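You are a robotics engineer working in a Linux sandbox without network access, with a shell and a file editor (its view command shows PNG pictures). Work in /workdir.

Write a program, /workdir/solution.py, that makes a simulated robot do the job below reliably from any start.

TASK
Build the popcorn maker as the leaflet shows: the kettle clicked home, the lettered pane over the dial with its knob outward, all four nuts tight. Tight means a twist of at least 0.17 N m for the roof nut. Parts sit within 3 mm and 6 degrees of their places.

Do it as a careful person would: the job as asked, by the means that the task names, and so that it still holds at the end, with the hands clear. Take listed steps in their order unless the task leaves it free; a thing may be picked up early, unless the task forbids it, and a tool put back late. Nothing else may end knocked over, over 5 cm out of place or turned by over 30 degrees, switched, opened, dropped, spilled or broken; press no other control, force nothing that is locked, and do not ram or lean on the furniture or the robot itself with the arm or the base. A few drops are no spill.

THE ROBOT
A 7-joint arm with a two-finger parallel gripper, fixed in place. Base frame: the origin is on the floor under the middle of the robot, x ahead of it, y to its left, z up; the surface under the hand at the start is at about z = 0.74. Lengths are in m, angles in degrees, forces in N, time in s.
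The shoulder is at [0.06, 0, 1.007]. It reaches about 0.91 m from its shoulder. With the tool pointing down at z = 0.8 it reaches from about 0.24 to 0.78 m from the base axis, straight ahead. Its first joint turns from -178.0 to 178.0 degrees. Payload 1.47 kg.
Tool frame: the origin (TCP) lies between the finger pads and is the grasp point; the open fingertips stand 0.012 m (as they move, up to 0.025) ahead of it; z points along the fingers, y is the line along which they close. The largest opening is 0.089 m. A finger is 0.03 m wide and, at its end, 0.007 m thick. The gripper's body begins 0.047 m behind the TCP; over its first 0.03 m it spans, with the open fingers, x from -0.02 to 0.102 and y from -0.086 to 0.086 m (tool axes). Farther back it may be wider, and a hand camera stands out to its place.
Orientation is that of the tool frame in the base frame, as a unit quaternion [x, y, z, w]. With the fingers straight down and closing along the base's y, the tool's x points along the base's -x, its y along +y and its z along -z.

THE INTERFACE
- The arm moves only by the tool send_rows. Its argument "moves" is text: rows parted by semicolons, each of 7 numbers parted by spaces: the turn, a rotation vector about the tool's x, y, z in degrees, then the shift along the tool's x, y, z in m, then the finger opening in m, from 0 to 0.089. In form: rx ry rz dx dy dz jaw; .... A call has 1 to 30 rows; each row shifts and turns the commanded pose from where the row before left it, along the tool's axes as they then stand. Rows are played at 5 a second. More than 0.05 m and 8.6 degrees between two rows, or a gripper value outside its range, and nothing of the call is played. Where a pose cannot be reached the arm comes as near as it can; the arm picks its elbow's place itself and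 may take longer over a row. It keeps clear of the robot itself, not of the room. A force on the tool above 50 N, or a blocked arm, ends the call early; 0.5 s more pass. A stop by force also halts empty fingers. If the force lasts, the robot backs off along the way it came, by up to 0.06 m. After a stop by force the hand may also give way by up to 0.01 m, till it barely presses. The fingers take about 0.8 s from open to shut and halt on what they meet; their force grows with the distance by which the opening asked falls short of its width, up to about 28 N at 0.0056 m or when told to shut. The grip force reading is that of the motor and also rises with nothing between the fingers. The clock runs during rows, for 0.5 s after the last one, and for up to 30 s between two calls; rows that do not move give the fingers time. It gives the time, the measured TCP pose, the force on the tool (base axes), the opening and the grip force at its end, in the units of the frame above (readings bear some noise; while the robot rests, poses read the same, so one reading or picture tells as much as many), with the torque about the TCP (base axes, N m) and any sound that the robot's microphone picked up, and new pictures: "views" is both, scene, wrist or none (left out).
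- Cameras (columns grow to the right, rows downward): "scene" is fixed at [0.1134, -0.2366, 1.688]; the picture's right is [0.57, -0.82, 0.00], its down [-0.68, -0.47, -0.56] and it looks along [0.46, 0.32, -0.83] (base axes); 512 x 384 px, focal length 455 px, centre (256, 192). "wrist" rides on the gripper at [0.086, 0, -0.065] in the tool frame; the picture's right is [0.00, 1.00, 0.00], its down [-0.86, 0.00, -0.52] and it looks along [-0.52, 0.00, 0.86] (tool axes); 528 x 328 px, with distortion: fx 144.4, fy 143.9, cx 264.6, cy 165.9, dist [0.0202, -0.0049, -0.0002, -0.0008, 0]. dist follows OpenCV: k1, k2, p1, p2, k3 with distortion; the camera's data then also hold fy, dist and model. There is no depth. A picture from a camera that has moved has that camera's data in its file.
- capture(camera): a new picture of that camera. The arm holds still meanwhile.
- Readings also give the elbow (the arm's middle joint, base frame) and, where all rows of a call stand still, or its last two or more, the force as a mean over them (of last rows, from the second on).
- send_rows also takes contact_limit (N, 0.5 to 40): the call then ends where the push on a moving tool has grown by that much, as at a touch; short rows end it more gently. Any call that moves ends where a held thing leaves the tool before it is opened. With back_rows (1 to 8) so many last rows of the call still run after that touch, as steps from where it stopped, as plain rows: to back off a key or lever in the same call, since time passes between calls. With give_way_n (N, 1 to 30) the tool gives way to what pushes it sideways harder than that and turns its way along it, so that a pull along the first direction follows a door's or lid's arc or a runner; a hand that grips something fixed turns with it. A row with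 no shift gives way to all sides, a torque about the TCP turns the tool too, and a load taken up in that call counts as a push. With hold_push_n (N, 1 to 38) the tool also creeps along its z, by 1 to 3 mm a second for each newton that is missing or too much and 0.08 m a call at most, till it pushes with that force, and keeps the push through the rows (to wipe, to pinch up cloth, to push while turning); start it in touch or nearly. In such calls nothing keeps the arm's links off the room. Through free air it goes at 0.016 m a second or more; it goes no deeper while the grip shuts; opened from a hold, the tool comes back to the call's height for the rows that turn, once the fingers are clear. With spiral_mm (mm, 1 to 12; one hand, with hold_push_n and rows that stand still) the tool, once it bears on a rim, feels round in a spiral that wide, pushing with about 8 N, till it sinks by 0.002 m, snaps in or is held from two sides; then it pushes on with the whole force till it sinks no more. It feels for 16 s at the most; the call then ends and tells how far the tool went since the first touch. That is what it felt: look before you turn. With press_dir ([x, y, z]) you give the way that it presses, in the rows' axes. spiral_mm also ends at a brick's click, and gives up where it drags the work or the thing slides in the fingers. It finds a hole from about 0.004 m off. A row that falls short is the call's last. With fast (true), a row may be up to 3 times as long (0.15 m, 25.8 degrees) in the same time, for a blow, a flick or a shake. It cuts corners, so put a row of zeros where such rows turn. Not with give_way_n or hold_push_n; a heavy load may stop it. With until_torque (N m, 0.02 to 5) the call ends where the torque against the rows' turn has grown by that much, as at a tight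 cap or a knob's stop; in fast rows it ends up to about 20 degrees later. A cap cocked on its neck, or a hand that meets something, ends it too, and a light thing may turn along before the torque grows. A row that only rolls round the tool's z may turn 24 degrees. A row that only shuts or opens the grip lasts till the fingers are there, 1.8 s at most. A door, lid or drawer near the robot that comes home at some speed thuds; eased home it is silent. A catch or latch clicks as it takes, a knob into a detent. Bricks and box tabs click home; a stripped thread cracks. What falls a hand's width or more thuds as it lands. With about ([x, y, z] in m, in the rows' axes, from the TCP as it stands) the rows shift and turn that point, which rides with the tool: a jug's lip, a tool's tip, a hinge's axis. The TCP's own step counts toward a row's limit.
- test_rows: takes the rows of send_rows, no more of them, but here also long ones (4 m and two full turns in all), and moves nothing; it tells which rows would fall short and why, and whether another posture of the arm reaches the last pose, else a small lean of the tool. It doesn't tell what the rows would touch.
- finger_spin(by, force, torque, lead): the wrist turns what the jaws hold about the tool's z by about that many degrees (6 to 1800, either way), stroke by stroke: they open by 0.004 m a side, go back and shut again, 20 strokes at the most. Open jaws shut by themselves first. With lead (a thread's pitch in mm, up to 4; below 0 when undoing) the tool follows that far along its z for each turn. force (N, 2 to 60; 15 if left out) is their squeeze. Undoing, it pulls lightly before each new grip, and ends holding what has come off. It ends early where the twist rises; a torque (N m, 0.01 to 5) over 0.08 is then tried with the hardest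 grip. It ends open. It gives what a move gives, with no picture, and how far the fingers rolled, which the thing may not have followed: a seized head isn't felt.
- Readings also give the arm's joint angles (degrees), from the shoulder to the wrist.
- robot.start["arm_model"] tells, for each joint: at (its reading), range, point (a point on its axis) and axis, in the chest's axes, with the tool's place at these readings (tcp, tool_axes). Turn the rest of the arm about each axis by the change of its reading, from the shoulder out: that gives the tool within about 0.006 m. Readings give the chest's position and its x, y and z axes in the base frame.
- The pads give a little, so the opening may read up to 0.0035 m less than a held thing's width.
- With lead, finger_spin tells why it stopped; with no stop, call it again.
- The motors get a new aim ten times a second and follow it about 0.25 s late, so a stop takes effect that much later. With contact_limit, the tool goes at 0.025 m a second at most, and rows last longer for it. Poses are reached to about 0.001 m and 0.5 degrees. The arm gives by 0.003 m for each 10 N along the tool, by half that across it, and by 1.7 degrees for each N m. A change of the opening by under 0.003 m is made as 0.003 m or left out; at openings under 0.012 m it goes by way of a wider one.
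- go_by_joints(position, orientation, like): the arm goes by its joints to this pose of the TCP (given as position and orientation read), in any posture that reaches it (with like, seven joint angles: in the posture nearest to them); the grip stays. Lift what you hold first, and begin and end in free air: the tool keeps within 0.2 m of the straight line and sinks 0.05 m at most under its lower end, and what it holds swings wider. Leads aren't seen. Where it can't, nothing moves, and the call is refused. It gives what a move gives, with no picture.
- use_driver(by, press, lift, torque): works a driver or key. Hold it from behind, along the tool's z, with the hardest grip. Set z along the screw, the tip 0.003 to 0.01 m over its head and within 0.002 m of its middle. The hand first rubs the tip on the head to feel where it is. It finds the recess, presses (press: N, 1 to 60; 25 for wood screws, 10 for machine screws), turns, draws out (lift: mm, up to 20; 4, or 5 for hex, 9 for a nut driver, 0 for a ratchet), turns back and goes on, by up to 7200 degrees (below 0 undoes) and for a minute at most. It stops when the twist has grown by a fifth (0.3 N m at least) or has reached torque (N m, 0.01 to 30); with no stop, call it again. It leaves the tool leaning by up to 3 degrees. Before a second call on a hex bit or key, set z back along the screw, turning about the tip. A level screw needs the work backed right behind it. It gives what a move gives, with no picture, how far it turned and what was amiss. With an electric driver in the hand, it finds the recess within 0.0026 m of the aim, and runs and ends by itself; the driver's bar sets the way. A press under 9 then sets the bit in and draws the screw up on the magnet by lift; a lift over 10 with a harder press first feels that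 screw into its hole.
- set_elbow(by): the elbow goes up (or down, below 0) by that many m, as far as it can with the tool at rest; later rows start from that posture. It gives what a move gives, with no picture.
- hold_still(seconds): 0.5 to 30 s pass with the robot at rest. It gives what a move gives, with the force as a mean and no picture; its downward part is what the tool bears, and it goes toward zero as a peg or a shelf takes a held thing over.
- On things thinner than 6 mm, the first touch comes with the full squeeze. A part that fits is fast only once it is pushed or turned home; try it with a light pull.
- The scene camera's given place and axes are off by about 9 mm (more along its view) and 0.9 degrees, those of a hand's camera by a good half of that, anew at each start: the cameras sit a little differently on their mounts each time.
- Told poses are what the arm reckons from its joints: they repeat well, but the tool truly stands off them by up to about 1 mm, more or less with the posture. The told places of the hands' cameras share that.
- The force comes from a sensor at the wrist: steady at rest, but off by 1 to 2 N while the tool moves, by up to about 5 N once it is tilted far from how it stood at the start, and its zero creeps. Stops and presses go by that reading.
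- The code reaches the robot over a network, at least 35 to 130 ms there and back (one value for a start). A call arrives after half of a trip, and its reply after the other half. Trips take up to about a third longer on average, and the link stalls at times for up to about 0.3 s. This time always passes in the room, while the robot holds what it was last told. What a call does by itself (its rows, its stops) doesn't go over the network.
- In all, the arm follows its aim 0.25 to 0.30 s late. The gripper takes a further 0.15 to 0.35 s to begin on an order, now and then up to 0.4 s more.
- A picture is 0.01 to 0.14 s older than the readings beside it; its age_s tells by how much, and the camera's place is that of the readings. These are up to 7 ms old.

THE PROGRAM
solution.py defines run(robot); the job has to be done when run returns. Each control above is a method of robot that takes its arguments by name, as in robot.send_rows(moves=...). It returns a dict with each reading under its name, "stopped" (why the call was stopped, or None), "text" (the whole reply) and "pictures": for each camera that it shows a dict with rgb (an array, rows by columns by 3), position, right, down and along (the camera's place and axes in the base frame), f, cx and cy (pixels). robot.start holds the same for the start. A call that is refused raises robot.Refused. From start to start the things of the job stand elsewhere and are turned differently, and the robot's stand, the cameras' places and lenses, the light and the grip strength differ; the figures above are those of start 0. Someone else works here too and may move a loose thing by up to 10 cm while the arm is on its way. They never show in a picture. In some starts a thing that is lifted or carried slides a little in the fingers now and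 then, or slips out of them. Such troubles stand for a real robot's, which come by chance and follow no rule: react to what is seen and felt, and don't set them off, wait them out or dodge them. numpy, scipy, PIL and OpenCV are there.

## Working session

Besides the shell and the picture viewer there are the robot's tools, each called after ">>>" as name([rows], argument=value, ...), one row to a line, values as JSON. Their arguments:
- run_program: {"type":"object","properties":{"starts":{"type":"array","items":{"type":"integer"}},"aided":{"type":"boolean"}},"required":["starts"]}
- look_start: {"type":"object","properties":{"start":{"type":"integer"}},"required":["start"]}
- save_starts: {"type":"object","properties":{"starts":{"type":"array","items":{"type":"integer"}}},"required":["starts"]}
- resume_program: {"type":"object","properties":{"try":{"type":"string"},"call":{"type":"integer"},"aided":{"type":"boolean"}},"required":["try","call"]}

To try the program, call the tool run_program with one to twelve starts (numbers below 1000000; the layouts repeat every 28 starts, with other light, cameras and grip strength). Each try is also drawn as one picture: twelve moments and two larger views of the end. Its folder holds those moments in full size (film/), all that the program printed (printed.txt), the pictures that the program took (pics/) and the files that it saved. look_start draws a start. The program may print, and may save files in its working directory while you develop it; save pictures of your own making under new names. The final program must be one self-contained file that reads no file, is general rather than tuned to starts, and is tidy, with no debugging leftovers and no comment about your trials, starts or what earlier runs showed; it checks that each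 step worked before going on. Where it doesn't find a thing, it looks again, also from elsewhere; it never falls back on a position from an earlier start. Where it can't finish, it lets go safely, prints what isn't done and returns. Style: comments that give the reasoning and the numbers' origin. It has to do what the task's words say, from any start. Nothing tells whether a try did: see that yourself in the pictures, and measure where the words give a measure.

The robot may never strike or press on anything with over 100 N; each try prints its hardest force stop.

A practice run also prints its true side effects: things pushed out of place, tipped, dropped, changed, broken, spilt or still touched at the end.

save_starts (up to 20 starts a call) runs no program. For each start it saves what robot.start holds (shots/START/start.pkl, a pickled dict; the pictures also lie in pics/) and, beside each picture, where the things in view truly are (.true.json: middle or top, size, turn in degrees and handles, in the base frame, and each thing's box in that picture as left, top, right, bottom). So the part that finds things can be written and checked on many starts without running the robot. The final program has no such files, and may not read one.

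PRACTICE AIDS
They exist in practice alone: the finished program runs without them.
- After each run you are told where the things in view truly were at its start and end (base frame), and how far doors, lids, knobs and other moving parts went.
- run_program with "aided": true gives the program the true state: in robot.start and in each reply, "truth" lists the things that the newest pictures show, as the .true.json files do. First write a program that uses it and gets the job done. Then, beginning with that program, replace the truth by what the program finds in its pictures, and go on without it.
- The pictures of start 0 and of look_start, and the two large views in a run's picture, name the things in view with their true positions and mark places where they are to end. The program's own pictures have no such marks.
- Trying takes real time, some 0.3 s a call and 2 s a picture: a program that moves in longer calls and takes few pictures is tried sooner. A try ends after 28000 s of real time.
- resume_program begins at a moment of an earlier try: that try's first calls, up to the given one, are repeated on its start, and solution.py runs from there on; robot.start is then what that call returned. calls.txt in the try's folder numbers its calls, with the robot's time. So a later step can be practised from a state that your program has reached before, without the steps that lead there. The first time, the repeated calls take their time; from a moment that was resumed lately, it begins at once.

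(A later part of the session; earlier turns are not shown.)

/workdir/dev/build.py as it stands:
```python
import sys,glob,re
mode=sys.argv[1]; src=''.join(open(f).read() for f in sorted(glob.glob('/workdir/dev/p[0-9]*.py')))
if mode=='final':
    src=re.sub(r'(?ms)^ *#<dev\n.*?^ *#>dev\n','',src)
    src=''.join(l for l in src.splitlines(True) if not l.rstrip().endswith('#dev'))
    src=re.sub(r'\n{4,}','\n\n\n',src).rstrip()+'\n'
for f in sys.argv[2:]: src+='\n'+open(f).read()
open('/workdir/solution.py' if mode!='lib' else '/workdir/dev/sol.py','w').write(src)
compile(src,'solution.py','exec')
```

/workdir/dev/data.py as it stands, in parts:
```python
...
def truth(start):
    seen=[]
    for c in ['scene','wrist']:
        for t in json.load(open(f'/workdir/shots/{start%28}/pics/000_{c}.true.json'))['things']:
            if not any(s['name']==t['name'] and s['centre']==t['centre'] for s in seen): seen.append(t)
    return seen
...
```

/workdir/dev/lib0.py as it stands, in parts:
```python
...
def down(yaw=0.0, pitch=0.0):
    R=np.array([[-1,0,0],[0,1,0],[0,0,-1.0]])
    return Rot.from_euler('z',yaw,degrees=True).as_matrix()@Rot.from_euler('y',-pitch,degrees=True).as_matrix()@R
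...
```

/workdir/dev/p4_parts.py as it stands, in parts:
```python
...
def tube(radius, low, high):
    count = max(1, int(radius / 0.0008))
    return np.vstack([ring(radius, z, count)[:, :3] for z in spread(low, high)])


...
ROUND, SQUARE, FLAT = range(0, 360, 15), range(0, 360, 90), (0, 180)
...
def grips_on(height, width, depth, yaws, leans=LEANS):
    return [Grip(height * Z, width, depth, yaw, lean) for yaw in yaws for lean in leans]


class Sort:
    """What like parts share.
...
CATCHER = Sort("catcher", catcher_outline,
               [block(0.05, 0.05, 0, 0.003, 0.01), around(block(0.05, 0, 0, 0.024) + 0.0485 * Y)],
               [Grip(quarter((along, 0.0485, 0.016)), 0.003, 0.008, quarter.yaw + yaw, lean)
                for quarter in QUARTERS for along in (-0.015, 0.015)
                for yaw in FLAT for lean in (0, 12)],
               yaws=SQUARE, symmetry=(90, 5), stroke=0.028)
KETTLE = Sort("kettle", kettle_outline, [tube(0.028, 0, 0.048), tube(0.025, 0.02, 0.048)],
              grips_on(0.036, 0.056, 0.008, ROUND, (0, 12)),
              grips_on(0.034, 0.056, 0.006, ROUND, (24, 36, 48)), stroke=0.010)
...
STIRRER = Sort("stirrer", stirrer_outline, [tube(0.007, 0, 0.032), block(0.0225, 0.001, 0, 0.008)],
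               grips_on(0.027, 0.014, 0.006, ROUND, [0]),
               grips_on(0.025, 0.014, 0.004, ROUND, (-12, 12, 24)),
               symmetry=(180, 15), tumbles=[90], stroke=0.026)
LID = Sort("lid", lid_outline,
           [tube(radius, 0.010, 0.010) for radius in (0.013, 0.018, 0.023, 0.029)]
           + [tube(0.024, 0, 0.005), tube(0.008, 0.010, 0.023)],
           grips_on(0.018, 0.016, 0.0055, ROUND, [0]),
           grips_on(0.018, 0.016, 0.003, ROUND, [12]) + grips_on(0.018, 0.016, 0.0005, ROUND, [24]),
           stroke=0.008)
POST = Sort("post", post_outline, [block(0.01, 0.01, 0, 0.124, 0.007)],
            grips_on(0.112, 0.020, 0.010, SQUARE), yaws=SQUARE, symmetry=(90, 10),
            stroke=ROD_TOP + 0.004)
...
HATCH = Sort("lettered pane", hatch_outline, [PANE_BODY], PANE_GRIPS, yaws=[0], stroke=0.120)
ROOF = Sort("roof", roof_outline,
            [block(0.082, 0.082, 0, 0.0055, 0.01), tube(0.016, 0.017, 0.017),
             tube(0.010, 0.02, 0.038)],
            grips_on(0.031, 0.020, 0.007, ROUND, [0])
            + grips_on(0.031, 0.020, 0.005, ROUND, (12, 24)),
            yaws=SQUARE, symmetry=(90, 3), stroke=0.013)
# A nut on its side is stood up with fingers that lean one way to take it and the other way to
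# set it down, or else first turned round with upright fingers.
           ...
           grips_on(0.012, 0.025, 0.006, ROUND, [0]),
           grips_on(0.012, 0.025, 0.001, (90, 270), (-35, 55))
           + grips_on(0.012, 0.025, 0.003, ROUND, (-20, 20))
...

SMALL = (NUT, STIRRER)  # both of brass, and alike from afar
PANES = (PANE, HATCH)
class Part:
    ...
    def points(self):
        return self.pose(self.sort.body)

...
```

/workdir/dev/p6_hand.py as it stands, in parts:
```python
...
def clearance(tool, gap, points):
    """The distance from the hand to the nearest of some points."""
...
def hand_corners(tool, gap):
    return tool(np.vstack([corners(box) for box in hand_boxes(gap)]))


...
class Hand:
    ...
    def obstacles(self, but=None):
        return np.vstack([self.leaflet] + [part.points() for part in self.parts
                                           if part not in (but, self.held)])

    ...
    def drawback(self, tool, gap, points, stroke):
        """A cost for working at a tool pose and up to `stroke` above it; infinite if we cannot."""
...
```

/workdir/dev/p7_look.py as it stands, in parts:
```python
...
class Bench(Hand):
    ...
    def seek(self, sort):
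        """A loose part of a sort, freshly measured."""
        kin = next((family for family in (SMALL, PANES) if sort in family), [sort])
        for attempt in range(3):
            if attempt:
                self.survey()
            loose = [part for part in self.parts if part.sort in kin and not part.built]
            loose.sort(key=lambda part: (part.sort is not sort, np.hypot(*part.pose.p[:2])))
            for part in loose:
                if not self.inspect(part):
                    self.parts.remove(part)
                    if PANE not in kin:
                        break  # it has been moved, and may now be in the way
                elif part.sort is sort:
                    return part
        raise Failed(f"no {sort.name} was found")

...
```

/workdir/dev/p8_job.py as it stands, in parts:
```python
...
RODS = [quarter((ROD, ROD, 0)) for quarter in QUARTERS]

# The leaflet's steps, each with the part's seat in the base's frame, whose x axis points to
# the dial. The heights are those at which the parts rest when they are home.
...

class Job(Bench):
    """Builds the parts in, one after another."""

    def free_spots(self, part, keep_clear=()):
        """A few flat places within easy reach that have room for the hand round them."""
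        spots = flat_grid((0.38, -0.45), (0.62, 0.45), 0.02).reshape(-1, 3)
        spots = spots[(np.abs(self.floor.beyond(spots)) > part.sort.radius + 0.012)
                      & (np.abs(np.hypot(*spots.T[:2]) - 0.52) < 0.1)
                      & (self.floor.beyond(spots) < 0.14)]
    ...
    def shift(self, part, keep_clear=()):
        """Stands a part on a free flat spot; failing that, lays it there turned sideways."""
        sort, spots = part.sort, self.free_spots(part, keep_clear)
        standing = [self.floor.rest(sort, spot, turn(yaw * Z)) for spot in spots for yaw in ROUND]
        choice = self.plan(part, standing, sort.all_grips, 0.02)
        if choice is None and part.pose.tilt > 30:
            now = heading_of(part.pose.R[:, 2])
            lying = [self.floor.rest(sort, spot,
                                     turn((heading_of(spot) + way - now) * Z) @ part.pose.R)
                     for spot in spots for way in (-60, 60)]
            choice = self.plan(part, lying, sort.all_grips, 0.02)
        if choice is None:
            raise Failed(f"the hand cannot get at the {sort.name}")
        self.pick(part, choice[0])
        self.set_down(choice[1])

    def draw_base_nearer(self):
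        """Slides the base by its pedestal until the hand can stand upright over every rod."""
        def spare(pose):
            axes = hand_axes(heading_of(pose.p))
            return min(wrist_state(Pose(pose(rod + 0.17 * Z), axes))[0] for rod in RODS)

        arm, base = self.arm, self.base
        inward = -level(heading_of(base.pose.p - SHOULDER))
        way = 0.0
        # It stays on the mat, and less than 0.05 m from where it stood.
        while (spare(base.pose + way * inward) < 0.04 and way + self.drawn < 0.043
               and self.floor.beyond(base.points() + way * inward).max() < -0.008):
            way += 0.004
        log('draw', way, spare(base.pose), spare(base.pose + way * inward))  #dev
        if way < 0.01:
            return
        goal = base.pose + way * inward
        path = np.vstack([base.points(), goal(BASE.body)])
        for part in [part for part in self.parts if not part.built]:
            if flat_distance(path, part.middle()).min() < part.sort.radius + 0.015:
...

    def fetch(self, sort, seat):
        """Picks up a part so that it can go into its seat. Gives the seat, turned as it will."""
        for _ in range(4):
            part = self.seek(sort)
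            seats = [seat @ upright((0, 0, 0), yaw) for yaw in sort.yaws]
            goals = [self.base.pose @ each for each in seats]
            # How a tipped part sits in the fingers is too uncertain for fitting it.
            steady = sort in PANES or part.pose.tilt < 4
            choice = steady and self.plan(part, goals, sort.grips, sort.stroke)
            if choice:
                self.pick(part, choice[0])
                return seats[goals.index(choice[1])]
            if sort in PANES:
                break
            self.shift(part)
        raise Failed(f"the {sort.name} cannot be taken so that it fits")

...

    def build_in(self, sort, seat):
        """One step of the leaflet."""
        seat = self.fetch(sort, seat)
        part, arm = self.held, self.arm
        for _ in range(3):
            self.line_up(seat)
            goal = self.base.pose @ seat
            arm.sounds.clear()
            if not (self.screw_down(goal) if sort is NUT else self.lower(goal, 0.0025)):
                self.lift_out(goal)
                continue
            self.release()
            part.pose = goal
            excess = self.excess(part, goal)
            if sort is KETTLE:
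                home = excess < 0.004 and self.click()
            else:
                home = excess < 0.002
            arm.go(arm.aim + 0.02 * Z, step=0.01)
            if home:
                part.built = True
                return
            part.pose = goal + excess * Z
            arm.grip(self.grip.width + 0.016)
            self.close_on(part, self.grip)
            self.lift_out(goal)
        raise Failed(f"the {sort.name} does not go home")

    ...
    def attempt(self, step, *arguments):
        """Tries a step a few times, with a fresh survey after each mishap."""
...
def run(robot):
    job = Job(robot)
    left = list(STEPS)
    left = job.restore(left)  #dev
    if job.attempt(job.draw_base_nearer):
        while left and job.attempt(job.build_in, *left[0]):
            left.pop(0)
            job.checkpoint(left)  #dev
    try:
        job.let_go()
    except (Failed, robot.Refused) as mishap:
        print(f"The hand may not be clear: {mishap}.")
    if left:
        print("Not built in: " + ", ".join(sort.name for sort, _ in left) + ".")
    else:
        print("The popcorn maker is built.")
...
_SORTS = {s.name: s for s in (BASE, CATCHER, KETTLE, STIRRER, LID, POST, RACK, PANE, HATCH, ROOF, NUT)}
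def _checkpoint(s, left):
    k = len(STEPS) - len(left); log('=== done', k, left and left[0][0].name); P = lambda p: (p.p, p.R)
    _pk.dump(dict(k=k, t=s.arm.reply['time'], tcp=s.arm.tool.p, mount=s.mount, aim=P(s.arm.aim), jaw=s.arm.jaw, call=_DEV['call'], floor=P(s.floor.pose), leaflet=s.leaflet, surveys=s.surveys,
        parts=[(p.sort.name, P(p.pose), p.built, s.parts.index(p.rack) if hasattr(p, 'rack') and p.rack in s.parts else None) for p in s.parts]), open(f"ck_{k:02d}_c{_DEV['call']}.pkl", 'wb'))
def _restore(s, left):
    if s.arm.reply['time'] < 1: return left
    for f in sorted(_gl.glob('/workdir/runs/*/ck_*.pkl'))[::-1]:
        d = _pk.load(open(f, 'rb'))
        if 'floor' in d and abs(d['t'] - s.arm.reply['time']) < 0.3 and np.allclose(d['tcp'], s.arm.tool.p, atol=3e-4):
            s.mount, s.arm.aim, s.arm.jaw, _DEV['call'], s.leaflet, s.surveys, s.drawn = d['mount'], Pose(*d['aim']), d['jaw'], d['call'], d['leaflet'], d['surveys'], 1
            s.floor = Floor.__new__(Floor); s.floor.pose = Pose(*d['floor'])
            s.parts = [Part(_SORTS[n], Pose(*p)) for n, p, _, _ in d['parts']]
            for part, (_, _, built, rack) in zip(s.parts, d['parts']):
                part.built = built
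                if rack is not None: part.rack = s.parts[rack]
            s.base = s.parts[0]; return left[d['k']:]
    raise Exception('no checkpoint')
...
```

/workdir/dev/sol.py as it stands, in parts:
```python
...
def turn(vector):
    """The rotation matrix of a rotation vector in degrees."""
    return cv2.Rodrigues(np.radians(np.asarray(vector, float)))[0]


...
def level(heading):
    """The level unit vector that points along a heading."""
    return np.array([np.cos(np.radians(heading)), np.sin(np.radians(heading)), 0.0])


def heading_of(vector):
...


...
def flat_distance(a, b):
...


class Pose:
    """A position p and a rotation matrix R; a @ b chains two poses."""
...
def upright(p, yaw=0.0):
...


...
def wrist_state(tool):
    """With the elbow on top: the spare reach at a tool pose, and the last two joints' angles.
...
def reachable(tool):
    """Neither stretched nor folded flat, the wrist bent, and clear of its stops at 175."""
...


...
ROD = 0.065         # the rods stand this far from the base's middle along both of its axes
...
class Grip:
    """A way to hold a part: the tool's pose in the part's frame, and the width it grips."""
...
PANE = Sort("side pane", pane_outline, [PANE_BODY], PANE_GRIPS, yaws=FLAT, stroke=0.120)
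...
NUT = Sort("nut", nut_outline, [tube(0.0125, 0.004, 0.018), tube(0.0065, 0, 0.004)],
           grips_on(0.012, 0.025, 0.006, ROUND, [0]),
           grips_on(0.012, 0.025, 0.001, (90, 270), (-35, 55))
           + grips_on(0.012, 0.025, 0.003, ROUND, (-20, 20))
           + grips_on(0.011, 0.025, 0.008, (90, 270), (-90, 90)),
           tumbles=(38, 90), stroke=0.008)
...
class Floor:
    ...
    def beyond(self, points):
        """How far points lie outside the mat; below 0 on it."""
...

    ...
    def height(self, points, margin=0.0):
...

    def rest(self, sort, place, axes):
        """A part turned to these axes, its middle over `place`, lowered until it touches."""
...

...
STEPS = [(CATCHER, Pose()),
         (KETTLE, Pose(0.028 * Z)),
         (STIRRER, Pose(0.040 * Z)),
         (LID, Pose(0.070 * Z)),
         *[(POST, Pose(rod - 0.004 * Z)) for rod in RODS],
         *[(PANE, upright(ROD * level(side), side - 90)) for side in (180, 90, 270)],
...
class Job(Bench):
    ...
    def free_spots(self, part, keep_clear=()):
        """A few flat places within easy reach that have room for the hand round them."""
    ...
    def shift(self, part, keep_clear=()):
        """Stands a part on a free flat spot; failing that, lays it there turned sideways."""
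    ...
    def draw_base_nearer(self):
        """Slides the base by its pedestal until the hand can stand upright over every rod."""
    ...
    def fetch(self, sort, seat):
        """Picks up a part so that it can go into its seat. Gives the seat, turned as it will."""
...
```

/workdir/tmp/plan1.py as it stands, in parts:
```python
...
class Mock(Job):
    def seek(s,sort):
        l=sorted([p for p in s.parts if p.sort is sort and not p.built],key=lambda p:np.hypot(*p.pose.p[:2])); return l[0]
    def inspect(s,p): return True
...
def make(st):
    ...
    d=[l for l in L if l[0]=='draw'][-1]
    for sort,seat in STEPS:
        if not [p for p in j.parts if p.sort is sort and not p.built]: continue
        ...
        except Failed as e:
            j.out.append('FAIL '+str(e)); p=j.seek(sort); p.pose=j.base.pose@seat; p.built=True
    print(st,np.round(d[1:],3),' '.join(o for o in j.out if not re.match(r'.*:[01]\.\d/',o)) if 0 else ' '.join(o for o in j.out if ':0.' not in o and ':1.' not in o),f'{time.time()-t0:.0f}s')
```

```bash
cd /workdir && cat > tmp/plan3.py <<'E'
from plan1 import *
j=make(2); j.draw_base_nearer(); print(j.base.pose)
for sort,seat in STEPS[:10]:
    seat=j.fetch(sort,seat); j.held.pose=j.base.pose@seat; j.held.built=True; j.held=None
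p=j.seek(PANE); o=j.obstacles(but=p)
for side in (180,90,270):
  for yaw in (0,180):
    row=[]
    for lean in (0,12,24,36,48,60):
        g=Grip(np.array([0,0,.109]),.003,.010,180,lean); t=j.base.pose@upright(ROD*level(side),side-90+yaw)@g.tool
        w=wrist_state(t); row.append(f'{lean}:{w[0]*1e3:.0f},{wrist_state(t+.135*Z)[0]*1e3:.0f}/{clearance(t,.008,o)*1e3:.0f}/{w[1]:.0f}/{w[2]:.0f}')
    print(side,yaw,' '.join(row))
j=make(13); j.draw_base_nearer(); n=[p for p in j.parts if p.sort is NUT and p.pose.tilt>30][0]; j.parts=[j.base,n]
for top in range(0,181,30):
  for x in (.44,.6):
    n.pose=j.floor.rest(NUT,np.array([x,.25,0]),turn((top+heading_of([x,.25]))*Z)@turn(90*Z)@turn(90*X)); row=[]
    for yaw in (90,270):
      for lean in (-55,-45,-35,35,45,55):
        g=Grip(.012*Z,.025,.001,yaw,lean); t=n.pose@g.tool
        if t.tilt<100: continue
        w=wrist_state(t); h=hand_corners(t,.041); row.append(f'{yaw},{lean}:s{w[0]*1e3:.0f} b{w[1]:.0f} r{w[2]:.0f} z{(h[:,2]-j.floor.height(h,.002)).min()*1e3:.0f} {"ok" if reachable(t) else "--"}')
    print(top,x,' | '.join(row))
E
cd tmp && python3 plan3.py
```

```text
<0.6282 -0.0561 0.7980 yaw -180.0 tilt 0.0>
180 0 0:66,16/4/69/-95 12:60,11/4/73/-103 24:51,7/4/78/-110 36:41,4/4/85/-115 48:31,2/3/92/-118 60:20,1/0/100/-119
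180 180 0:66,16/4/69/85 12:70,21/4/69/94 24:70,25/4/71/103 36:68,30/4/75/110 48:64,34/3/81/116 60:58,37/0/87/121
90 0 0:119,63/4/63/-12 12:174,118/4/44/-15 24:226,174/4/25/-22 36:272,226/4/9/-26 48:285,273/3/12/-70 60:260,289/0/20/-143
90 180 0:119,63/4/63/168 12:64,11/4/83/169 24:10,-38/4/107/170 36:-39,-81/4/126/169 48:-83,-119/3/135/168 60:-122,-149/0/144/167
270 0 0:131,74/31/62/-179 12:74,21/31/81/-179 24:20,-29/29/104/-179 36:-30,-73/18/127/-179 48:-75,-111/5/136/-179 60:-114,-142/0/145/-179
270 180 0:131,74/31/62/1 12:188,131/31/43/1 24:242,187/29/23/2 36:281,242/17/5/-25 48:325,290/3/20/9 60:257,329/0/15/177
0 0.44 90,-55:s98 b84 r-178 z4 -- | 90,-45:s54 b100 r-178 z2 -- | 90,-35:s12 b119 r-178 z0 -- | 270,35:s12 b119 r2 z-38 ok | 270,45:s54 b100 r2 z-17 ok | 270,55:s98 b84 r2 z4 ok
0 0.6 90,-55:s-42 b114 r-178 z4 -- | 90,-45:s-87 b122 r-178 z2 -- | 90,-35:s-128 b130 r-178 z0 -- | 270,35:s-128 b130 r2 z-30 -- | 270,45:s-87 b122 r2 z-9 -- | 270,55:s-42 b114 r2 z4 --
30 0.44 90,-55:s111 b81 r165 z4 -- | 90,-45:s69 b95 r166 z2 -- | 90,-35:s30 b111 r165 z0 -- | 270,35:s30 b111 r-15 z-38 ok | 270,45:s69 b95 r-14 z-17 ok | 270,55:s111 b81 r-15 z4 ok
30 0.6 90,-55:s-26 b111 r157 z4 -- | 90,-45:s-67 b119 r157 z2 -- | 90,-35:s-105 b126 r157 z0 -- | 270,35:s-105 b126 r-23 z-30 -- | 270,45:s-67 b119 r-23 z-9 -- | 270,55:s-26 b111 r-23 z4 --
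60 0.44 90,-55:s156 b70 r151 z4 -- | 90,-45:s122 b81 r153 z2 -- | 90,-35:s90 b93 r154 z0 -- | 270,35:s90 b93 r-26 z-30 ok | 270,45:s122 b81 r-27 z-9 ok | 270,55:s156 b70 r-29 z4 ok
60 0.6 90,-55:s25 b89 r139 z4 ok | 90,-45:s-4 b109 r135 z2 -- | 90,-35:s-34 b115 r136 z0 -- | 270,35:s-34 b115 r-44 z-30 -- | 270,45:s-4 b109 r-45 z-9 -- | 270,55:s25 b89 r-41 z4 ok
90 0.44 90,-55:s221 b55 r139 z4 ok | 90,-45:s201 b64 r145 z2 ok | 90,-35:s178 b74 r149 z0 ok | 270,35:s178 b74 r-31 z-30 ok | 270,45:s201 b64 r-35 z-9 ok | 270,55:s221 b55 r-41 z4 ok
90 0.6 90,-55:s97 b64 r126 z4 ok | 90,-45:s81 b73 r131 z2 ok | 90,-35:s65 b82 r134 z0 ok | 270,35:s65 b82 r-46 z-30 ok | 270,45:s81 b73 r-49 z-9 ok | 270,55:s97 b64 r-54 z4 ok
120 0.44 90,-55:s290 b38 r130 z4 ok | 90,-45:s285 b47 r142 z2 ok | 90,-35:s276 b57 r151 z0 -- | 270,35:s276 b57 r-29 z-30 ok | 270,45:s285 b47 r-38 z-9 ok | 270,55:s290 b38 r-50 z4 ok
120 0.6 90,-55:s170 b41 r114 z4 ok | 90,-45:s170 b48 r126 z2 ok | 90,-35:s166 b56 r136 z0 ok | 270,35:s166 b56 r-44 z-30 ok | 270,45:s170 b48 r-54 z-9 ok | 270,55:s170 b41 r-66 z4 ok
150 0.44 90,-55:s335 b21 r121 z4 ok | 90,-45:s339 b32 r145 z2 ok | 90,-35:s349 b46 r159 z0 -- | 270,35:s349 b46 r-21 z-30 ok | 270,45:s339 b32 r-35 z-9 ok | 270,55:s335 b21 r-59 z4 ok
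150 0.6 90,-55:s224 b19 r93 z4 ok | 90,-45:s225 b27 r123 z2 ok | 90,-35:s231 b38 r144 z0 ok | 270,35:s231 b38 r-36 z-30 ok | 270,45:s225 b27 r-57 z-1 ok | 270,55:s224 b19 r-87 z4 ok
180 0.44 90,-55:s296 b7 r158 z4 -- | 90,-45:s335 b23 r174 z2 -- | 90,-35:s373 b41 r178 z0 -- | 270,35:s373 b41 r-2 z-30 -- | 270,45:s335 b23 r-6 z-9 ok | 270,55:s296 b7 r-22 z4 --
180 0.6 90,-55:s268 b16 r10 z4 ok | 90,-45:s196 b9 r170 z2 -- | 90,-35:s234 b27 r177 z0 -- | 270,35:s234 b27 r-3 z-30 ok | 270,45:s196 b9 r-10 z-9 -- | 270,55:s268 b16 r-170 z4 --
```

```bash
cd /workdir && python3 - <<'E'
f='dev/p8_job.py'; s=open(f).read()
a=s.index("# The leaflet's steps"); b=s.index("class Job")
s=s[:a]+'''# The leaflet's steps, each with its seats in the base's frame, whose x axis points to the
# dial. The heights are those at which the parts rest when they are home.
STEPS = [(CATCHER, [Pose()]),
         (KETTLE, [Pose(0.028 * Z)]),
         (STIRRER, [Pose(0.040 * Z)]),
         (LID, [Pose(0.070 * Z)]),
         (POST, [Pose(rod - 0.004 * Z) for rod in RODS]),
         (PANE, [upright(ROD * level(side), side - 90) for side in (90, 180, 270)]),
         (HATCH, [upright(ROD * X, -90)]),
         (ROOF, [Pose(0.120 * Z)]),
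         (NUT, [Pose(rod + 0.125 * Z) for rod in RODS])]


'''+s[b:]
s=s.replace("for way in (-60, 60)]","for way in (-100, 100)]")
s=s.replace('''               and self.floor.beyond(base.points() + way * inward).max() < -0.008):''','''               and self.floor.beyond(front + way * inward) < -0.008):''')
s=s.replace('''        way = 0.0
''','''        front, way = max(base.points(), key=lambda point: point @ inward), 0.0
''')
s=s.replace('''    def fetch(self, sort, seat):
        """Picks up a part so that it can go into its seat. Gives the seat, turned as it will."""
        for _ in range(4):
            part = self.seek(sort)
            seats = [seat @ upright((0, 0, 0), yaw) for yaw in sort.yaws]
''','''    def fetch(self, sort, vacant):
        """Picks up a part so that it can go into a vacant seat. Gives its pose in that seat."""
        seats = [seat @ upright((0, 0, 0), yaw) for seat in vacant for yaw in sort.yaws]
        for _ in range(4):
            part = self.seek(sort)
''')
s=s.replace('''    def build_in(self, sort, seat):
        """One step of the leaflet."""
        seat = self.fetch(sort, seat)''','''    def build_in(self, sort, vacant):
        """Puts one part into one of the vacant seats, and strikes that off the list."""
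        seat = self.fetch(sort, vacant)''')
s=s.replace('''                part.built = True
                return''','''                part.built = True
                vacant.remove(min(vacant, key=lambda each: flat_distance(each.p, seat.p)))
                return''')
s=s.replace('''    left = list(STEPS)
    left = job.restore(left)  #dev
    if job.attempt(job.draw_base_nearer):
        while left and job.attempt(job.build_in, *left[0]):
            left.pop(0)
            job.checkpoint(left)  #dev
''','''    left = [(sort, list(seats)) for sort, seats in STEPS]
    left = job.restore(left)  #dev
    if job.attempt(job.draw_base_nearer):
        job.checkpoint(left)  #dev
        while left and job.attempt(job.build_in, *left[0]):
            left = [(sort, vacant) for sort, vacant in left if vacant]
            job.checkpoint(left)  #dev
''')
s=s.replace('''", ".join(sort.name for sort, _ in left)''','''", ".join(f"{len(seats)} {sort.name}" for sort, seats in left)''')
s=s.replace("k = len(STEPS) - len(left);","k = 17 - sum(len(v) for _, v in left);").replace("dict(k=k, t=","dict(k=k, left=[(q.name, [P(x) for x in v]) for q, v in left], t=")
s=s.replace("return left[d['k']:]","return [(_SORTS[n], [Pose(*x) for x in v]) for n, v in d['left']]")
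open(f,'w').write(s)
f='dev/p4_parts.py'; s=open(f).read()
s=s.replace("grips_on(0.012, 0.025, 0.001, (90, 270), (-35, 55))","grips_on(0.0118, 0.025, 0, (90, 270), (-45, 45))")
open(f,'w').write(s)
f='dev/p7_look.py'; s=open(f).read()
s=s.replace("            loose.sort(key=lambda part: (part.sort is not sort, np.hypot(*part.pose.p[:2])))","            # The farthest first, while it has the most seats to choose from.\n            loose.sort(key=lambda part: (part.sort is not sort, -np.hypot(*part.pose.p[:2])))")
open(f,'w').write(s)
s=open('tmp/plan1.py').read()
s=s.replace("key=lambda p:np.hypot(*p.pose.p[:2]))","key=lambda p:-np.hypot(*p.pose.p[:2]))")
s=s.replace("for sort,seat in STEPS:","for sort,vac in [(q,v) for q,v in [(q,list(v)) for q,v in STEPS] for _ in v]:")
s=s.replace("seat=j.fetch(sort,seat);","seat=j.fetch(sort,vac); vac.remove(min(vac,key=lambda e:flat_distance(e.p,seat.p)));").replace("p.pose=j.base.pose@seat; p.built=True","p.pose=j.base.pose@vac.pop(); p.built=True")
s=s.replace("':0.' not in o and ':1.' not in o","':0.' not in o and ':1.' not in o and ':2.' not in o and 'stir:3.4' not in o")
open('tmp/plan1.py','w').write(s)
E
python3 dev/build.py lib && python3 tmp/plan1.py
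```

```text
0 [0.044 0.    0.042] >> >> 2s
1 [0.028 0.014 0.041] side:5.1/36 1s
2 [0.04  0.006 0.043] side:5.3/36 >> 1s
3 [0.036 0.009 0.043] stir:4.1/0 lid:3.4/0 >> >> >> >> FAIL the nut cannot be taken so that it fits 2s
4 [0.036 0.009 0.043]  1s
5 [0.016 0.027 0.042] >> >> 2s
6 [0.04  0.006 0.043] side:5.3/36 >> nut:3.4/0 >> >> >> FAIL the nut cannot be taken so that it fits >> >> >> >> FAIL the nut cannot be taken so that it fits 2s
7 [0.    0.056 0.056] >> nut:3.4/0 1s
8 [0.036 0.009 0.043]  1s
9 [0.044 0.    0.042] >> >> 2s
10 [0.036 0.009 0.043] >> >> 2s
11 [0.032 0.013 0.043] kett:3.6/17 >> side:3.4/24 nut:3.8/25 >> >> 2s
12 [0.036 0.006 0.04 ] >> >> 2s
13 [0.036 0.009 0.043] >> >> >> >> FAIL the nut cannot be taken so that it fits 2s
14 [0.04  0.006 0.043] side:5.3/36 1s
15 [0.036 0.009 0.043]  1s
16 [0.044 0.    0.042] FAIL the hand cannot get at the lid 1s
17 [0.    0.105 0.105]  1s
18 [0.036 0.009 0.043]  1s
19 [0.036 0.009 0.043] >> >> nut:3.1/0 2s
20 [0.    0.076 0.076] >> 1s
21 [0.04  0.006 0.043] >> side:5.3/36 >> 2s
22 [0.036 0.009 0.043] nut:3.3/0 1s
23 [0.036 0.009 0.043] >> >> >> >> FAIL the nut cannot be taken so that it fits 2s
24 [ 0.044 -0.012  0.029]  1s
25 [0.024 0.021 0.043] >> 1s
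26 [0.032 0.012 0.042] side:10.2/48 1s
27 [0.036 0.009 0.043] stir:6.2/0 1s
```

```bash
cd /workdir && cat > tmp/plan3.py <<'E'
from plan1 import *
j=make(13); j.draw_base_nearer(); n=[p for p in j.parts if p.sort is NUT and p.pose.tilt>30][0]; j.parts=[j.base,n]; o=j.obstacles(but=n)
j.shift(n); print(n.pose,n.pose.R, j.free_spots(n))
for g in NUT.all_grips[24:28]:
    t=n.pose@g.tool; h=hand_corners(t,.041); print(t,wrist_state(t),(h[:,2]-j.floor.height(h,.002)).min(),j.drawback(t,.041,o,.05))
    for yaw in (0,90,180,270):
        t=j.floor.rest(NUT,j.free_spots(n)[0],turn(yaw*Z))@g.tool; h=hand_corners(t,.03); print('    ',np.round(wrist_state(t),2),round((h[:,2]-j.floor.height(h,.002)).min(),4),j.drawback(t,.03,o,.035))
for st in (0,2,9,10,12,21):
    print(st,[(t['name'][-7:],t['centre'],t['tilt']) for t in truth(st) if t['name'][-3:] in('nut','rer') or t['tilt']>3])
E
cd tmp && python3 plan3.py
```

```text
<0.4366 0.2983 0.7524 yaw 23.4 tilt 90.0> [[ 0.9178 -0.      0.397 ]
 [ 0.397   0.     -0.9178]
 [ 0.      1.      0.    ]] [array([0.44, 0.29, 0.  ]), array([0.4 , 0.25, 0.  ]), array([0.4 , 0.33, 0.  ]), array([0.52, 0.29, 0.  ])]
<0.4482 0.2713 0.7700 yaw 113.4 tilt 135.0> (np.float64(0.23113187499028703), np.float64(54.46637936558704), np.float64(-140.39235061205866)) 0.002605731912062481 inf
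     [  0.09  85.75 -27.52] -0.0088 inf
     [  0.31  33.05 -39.1 ] -0.0088 inf
     [ 0.29 40.79 41.06] -0.0088 inf
     [ 0.06 93.98 21.08] -0.0168 inf
<0.4482 0.2713 0.7348 yaw -66.6 tilt 45.0> (np.float64(0.049282573378739536), np.float64(137.3162581016111), np.float64(-152.65081339300943)) -0.23802727638842913 inf
     [   0.29   40.8  -138.92] 0.0013 4.0006029466106625
     [   0.06   93.99 -158.89] 0.0013 inf
     [  0.09  85.73 152.51] 0.0013 inf
     [  0.31  33.04 140.92] 0.0013 3.9743771382132485
<0.4482 0.2713 0.7348 yaw 113.4 tilt 45.0> (np.float64(0.049282573378739536), np.float64(137.3162581016111), np.float64(27.34918660699059)) -0.23802727638842913 inf
     [ 0.29 40.8  41.08] -0.0088 inf
     [ 0.06 93.99 21.11] -0.0168 inf
     [  0.09  85.73 -27.49] -0.0088 inf
     [  0.31  33.04 -39.08] -0.0088 inf
<0.4482 0.2713 0.7700 yaw -66.6 tilt 135.0> (np.float64(0.23113187499028703), np.float64(54.466379365587045), np.float64(39.607649387941365)) -0.01615339882875977 inf
     [  0.09  85.75 152.48] 0.0013 inf
     [  0.31  33.05 140.9 ] 0.0013 3.9731556121747875
     [   0.29   40.79 -138.94] 0.0013 4.001670888492468
     [   0.06   93.98 -158.92] 0.0013 inf
0 [('stirrer', [0.466, -0.258, 0.756], 0), ('oof nut', [0.414, 0.098, 0.749], 0), ('oof nut', [0.464, 0.008, 0.749], 0)]
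2 [('stirrer', [0.414, -0.145, 0.756], 0), ('oof nut', [0.468, -0.16, 0.749], 0), ('oof nut', [0.405, -0.07, 0.749], 0)]
9 [('stirrer', [0.462, 0.056, 0.76], 11), (' kettle', [0.783, -0.085, 0.768], 14), ('oof nut', [0.375, 0.205, 0.749], 0), ('oof nut', [0.428, 0.205, 0.749], 0)]
10 [('stirrer', [0.52, 0.024, 0.764], 0), ('oof nut', [0.538, -0.181, 0.757], 0), ('oof nut', [0.464, -0.062, 0.749], 0)]
12 [('stirrer', [0.528, -0.029, 0.764], 0), ('oof nut', [0.39, 0.075, 0.749], 0), ('oof nut', [0.532, 0.152, 0.757], 0)]
21 [('stirrer', [0.521, 0.052, 0.764], 0), ('oof nut', [0.372, -0.025, 0.749], 0), ('oof nut', [0.468, 0.244, 0.749], 0)]
```

```bash
cd /workdir && python3 - <<'E'
f='dev/p4_parts.py'; s=open(f).read()
a=s.index("# A nut on its side is stood up"); b=s.index("SMALL = (NUT")
s=s[:a]+'''# A nut on its side is stood up with fingers that lean 39 degrees one way to take it (more, and
# the camera would touch the table) and 51 the other way to set it down. If its top faces the
# robot, it is first turned round with upright fingers.
NUT = Sort("nut", nut_outline, [tube(0.0125, 0.004, 0.018), tube(0.0065, 0, 0.004)],
           grips_on(0.012, 0.025, 0.006, ROUND, [0]) + grips_on(0.012, 0.025, 0.003, ROUND, [0]),
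           [Grip((0, -0.0013, 0.0133), 0.025, 0, 270, 51)]
           + grips_on(0.012, 0.025, 0.003, ROUND, (-20, 20))
           + grips_on(0.011, 0.025, 0.008, (90, 270), (-90, 90)),
           tumbles=(38, 90), stroke=0.008)

'''+s[b:]
open(f,'w').write(s)
E
python3 dev/build.py lib && python3 tmp/plan1.py 0 2 3 6 11 13 23 && python3 dev/build.py dev && cat dev/lg.sh
```

```text
0 [0.044 0.    0.042] >> 2s
2 [0.04  0.006 0.043] side:5.3/36 1s
3 [0.036 0.009 0.043] stir:4.1/0 lid:3.4/0 >> >> nut:6.6/39 >> 2s
6 [0.04  0.006 0.043] side:5.3/36 >> nut:3.4/0 >> >> >> FAIL the nut cannot be taken so that it fits nut:6.7/39 >> 2s
11 [0.032 0.013 0.043] kett:3.6/17 >> side:3.4/24 nut:3.8/44 >> >> 3s
13 [0.036 0.009 0.043] nut:6.8/39 >> 1s
23 [0.036 0.009 0.043] nut:7.0/39 >> 1s
#!/bin/bash
# lg.sh RUN [from-pattern] [width]
f=$(ls -d /workdir/runs/$1*|head -1)/log.txt
sed -n "/${2:-.}/,\$p" $f | sed "s/, 'press_dir[^}]*//; s/| ft_torque[^/]*//; s/\/ ft_torque[^/]*//; s/stopped in row [0-9]*: //; s/the force on the tool changed by as much.*pos/CONTACT/; s/; the commanded[^|]*//; s/ | None//" | cut -c1-${3:-230}
```

```bash
cd /workdir && python3 - <<'E'
f='dev/p8_job.py'; s=open(f).read()
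s=s.replace('''                     for spot in spots for way in (-100, 100)]
''','''                     for spot in spots for way in (-120, -90, 90, 120)]
            others = self.obstacles(but=part)
            lying = [pose for pose in lying
                     if any(self.drawback(pose @ grip.tool, grip.width + 0.016, others, 0.05) < 4
                            for grip in sort.all_grips if grip.tool.tilt < 140 and grip.tool.tilt > 120)]
''')
s=s.replace("for grip in sort.all_grips if grip.tool.tilt < 140 and grip.tool.tilt > 120","for grip in sort.all_grips if 120 < grip.tool.tilt < 140")
open(f,'w').write(s)
E
python3 dev/build.py lib && python3 tmp/plan1.py 3 6 11 13 23 && python3 dev/build.py dev
```

```text
3 [0.036 0.009 0.043] stir:4.1/0 lid:3.4/0 >> >> nut:6.6/39 >> 2s
6 [0.04  0.006 0.043] side:5.3/36 >> nut:3.2/0 >> >> >> FAIL the nut cannot be taken so that it fits nut:6.7/39 >> 2s
11 [0.032 0.013 0.043] kett:3.6/17 >> side:3.4/24 nut:3.8/44 >> >> 3s
13 [0.036 0.009 0.043] nut:6.8/39 >> 1s
23 [0.036 0.009 0.043] nut:7.0/39 >> 1s
```

>>> run_program(starts=[118], aided=true)

```text
start 118: the program ran to its end; ended at 692 s after 345 calls; force stops 2, the hardest at 50 N; side effects: none; picture: runs/021_start118/film.png
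truly, at the start (base frame, m): popcorn maker base middle [0.664, -0.06, 0.839], turned -90.0 degrees; popcorn catcher middle [0.71, 0.114, 0.76], turned -176.0 degrees; kernel stirrer middle [0.337, -0.147, 0.756], turned -79.0 degrees; kettle lid middle [0.567, -0.259, 0.759], turned -101.0 degrees; corner post middle [0.523, 0.325, 0.81], turned -90.0 degrees; corner post middle [0.523, 0.255, 0.81], turned -90.0 degrees; corner post middle [0.523, 0.185, 0.81], turned -90.0 degrees; corner post middle [0.523, 0.115, 0.81], turned -90.0 degrees; side pane middle [0.726, -0.38, 0.807], turned -90.0 degrees; side pane middle [0.661, -0.38, 0.807], turned -90.0 degrees; side pane middle [0.596, -0.38, 0.807], turned -90.0 degrees; hatch pane middle [0.525, -0.38, 0.807], turned -90.0 degrees; popcorn maker roof middle [0.668, 0.275, 0.767], turned -90.0 degrees; popping kettle middle [0.701, -0.186, 0.772], turned 84.0 degrees; roof nut middle [0.459, -0.026, 0.753], turned -93.0 degrees; roof nut middle [0.464, -0.169, 0.752], turned -87.0 degrees
truly, at the end (base frame, m): popcorn maker base middle [0.624, -0.05, 0.839], turned -91.0 degrees; popcorn catcher middle [0.629, -0.05, 0.81], turned 89.0 degrees; kettle lid middle [0.628, -0.051, 0.88], turned -130.0 degrees; corner post middle [0.453, 0.031, 0.755], turned 22.0 degrees; corner post middle [0.523, 0.255, 0.81], turned -90.0 degrees; corner post middle [0.523, 0.185, 0.81], turned -90.0 degrees; corner post middle [0.523, 0.115, 0.81], turned -90.0 degrees; side pane middle [0.724, -0.38, 0.807], turned -90.0 degrees; side pane middle [0.659, -0.38, 0.807], turned -90.0 degrees; side pane middle [0.594, -0.38, 0.807], turned -90.0 degrees; hatch pane middle [0.523, -0.38, 0.807], turned -90.0 degrees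; popcorn maker roof middle [0.668, 0.275, 0.767], turned -90.0 degrees; popping kettle middle [0.628, -0.05, 0.85], turned 131.0 degrees; roof nut middle [0.454, -0.029, 0.752], turned -87.0 degrees; roof nut middle [0.464, -0.169, 0.752], turned -87.0 degrees; roof nut middle [0.485, 0.056, 0.757], turned 109.0 degrees
Mishap: a part slipped out of the fingers.
Mishap: the arm does not reach a pose.
Mishap: the arm does not reach a pose.
Mishap: a move was stopped: stopped in row 9: the force on the tool passed its limit at 50 N (the readings are from after the stop); the commanded pose is now the measured one.
Mishap: a move was stopped: stopped in row 6: the force on the tool passed its limit at 50 N (the readings are from after the stop); the commanded pose is now the measured one.
Not built in: 4 post, 3 side pane, 1 lettered pane, 1 roof, 4 nut.
```

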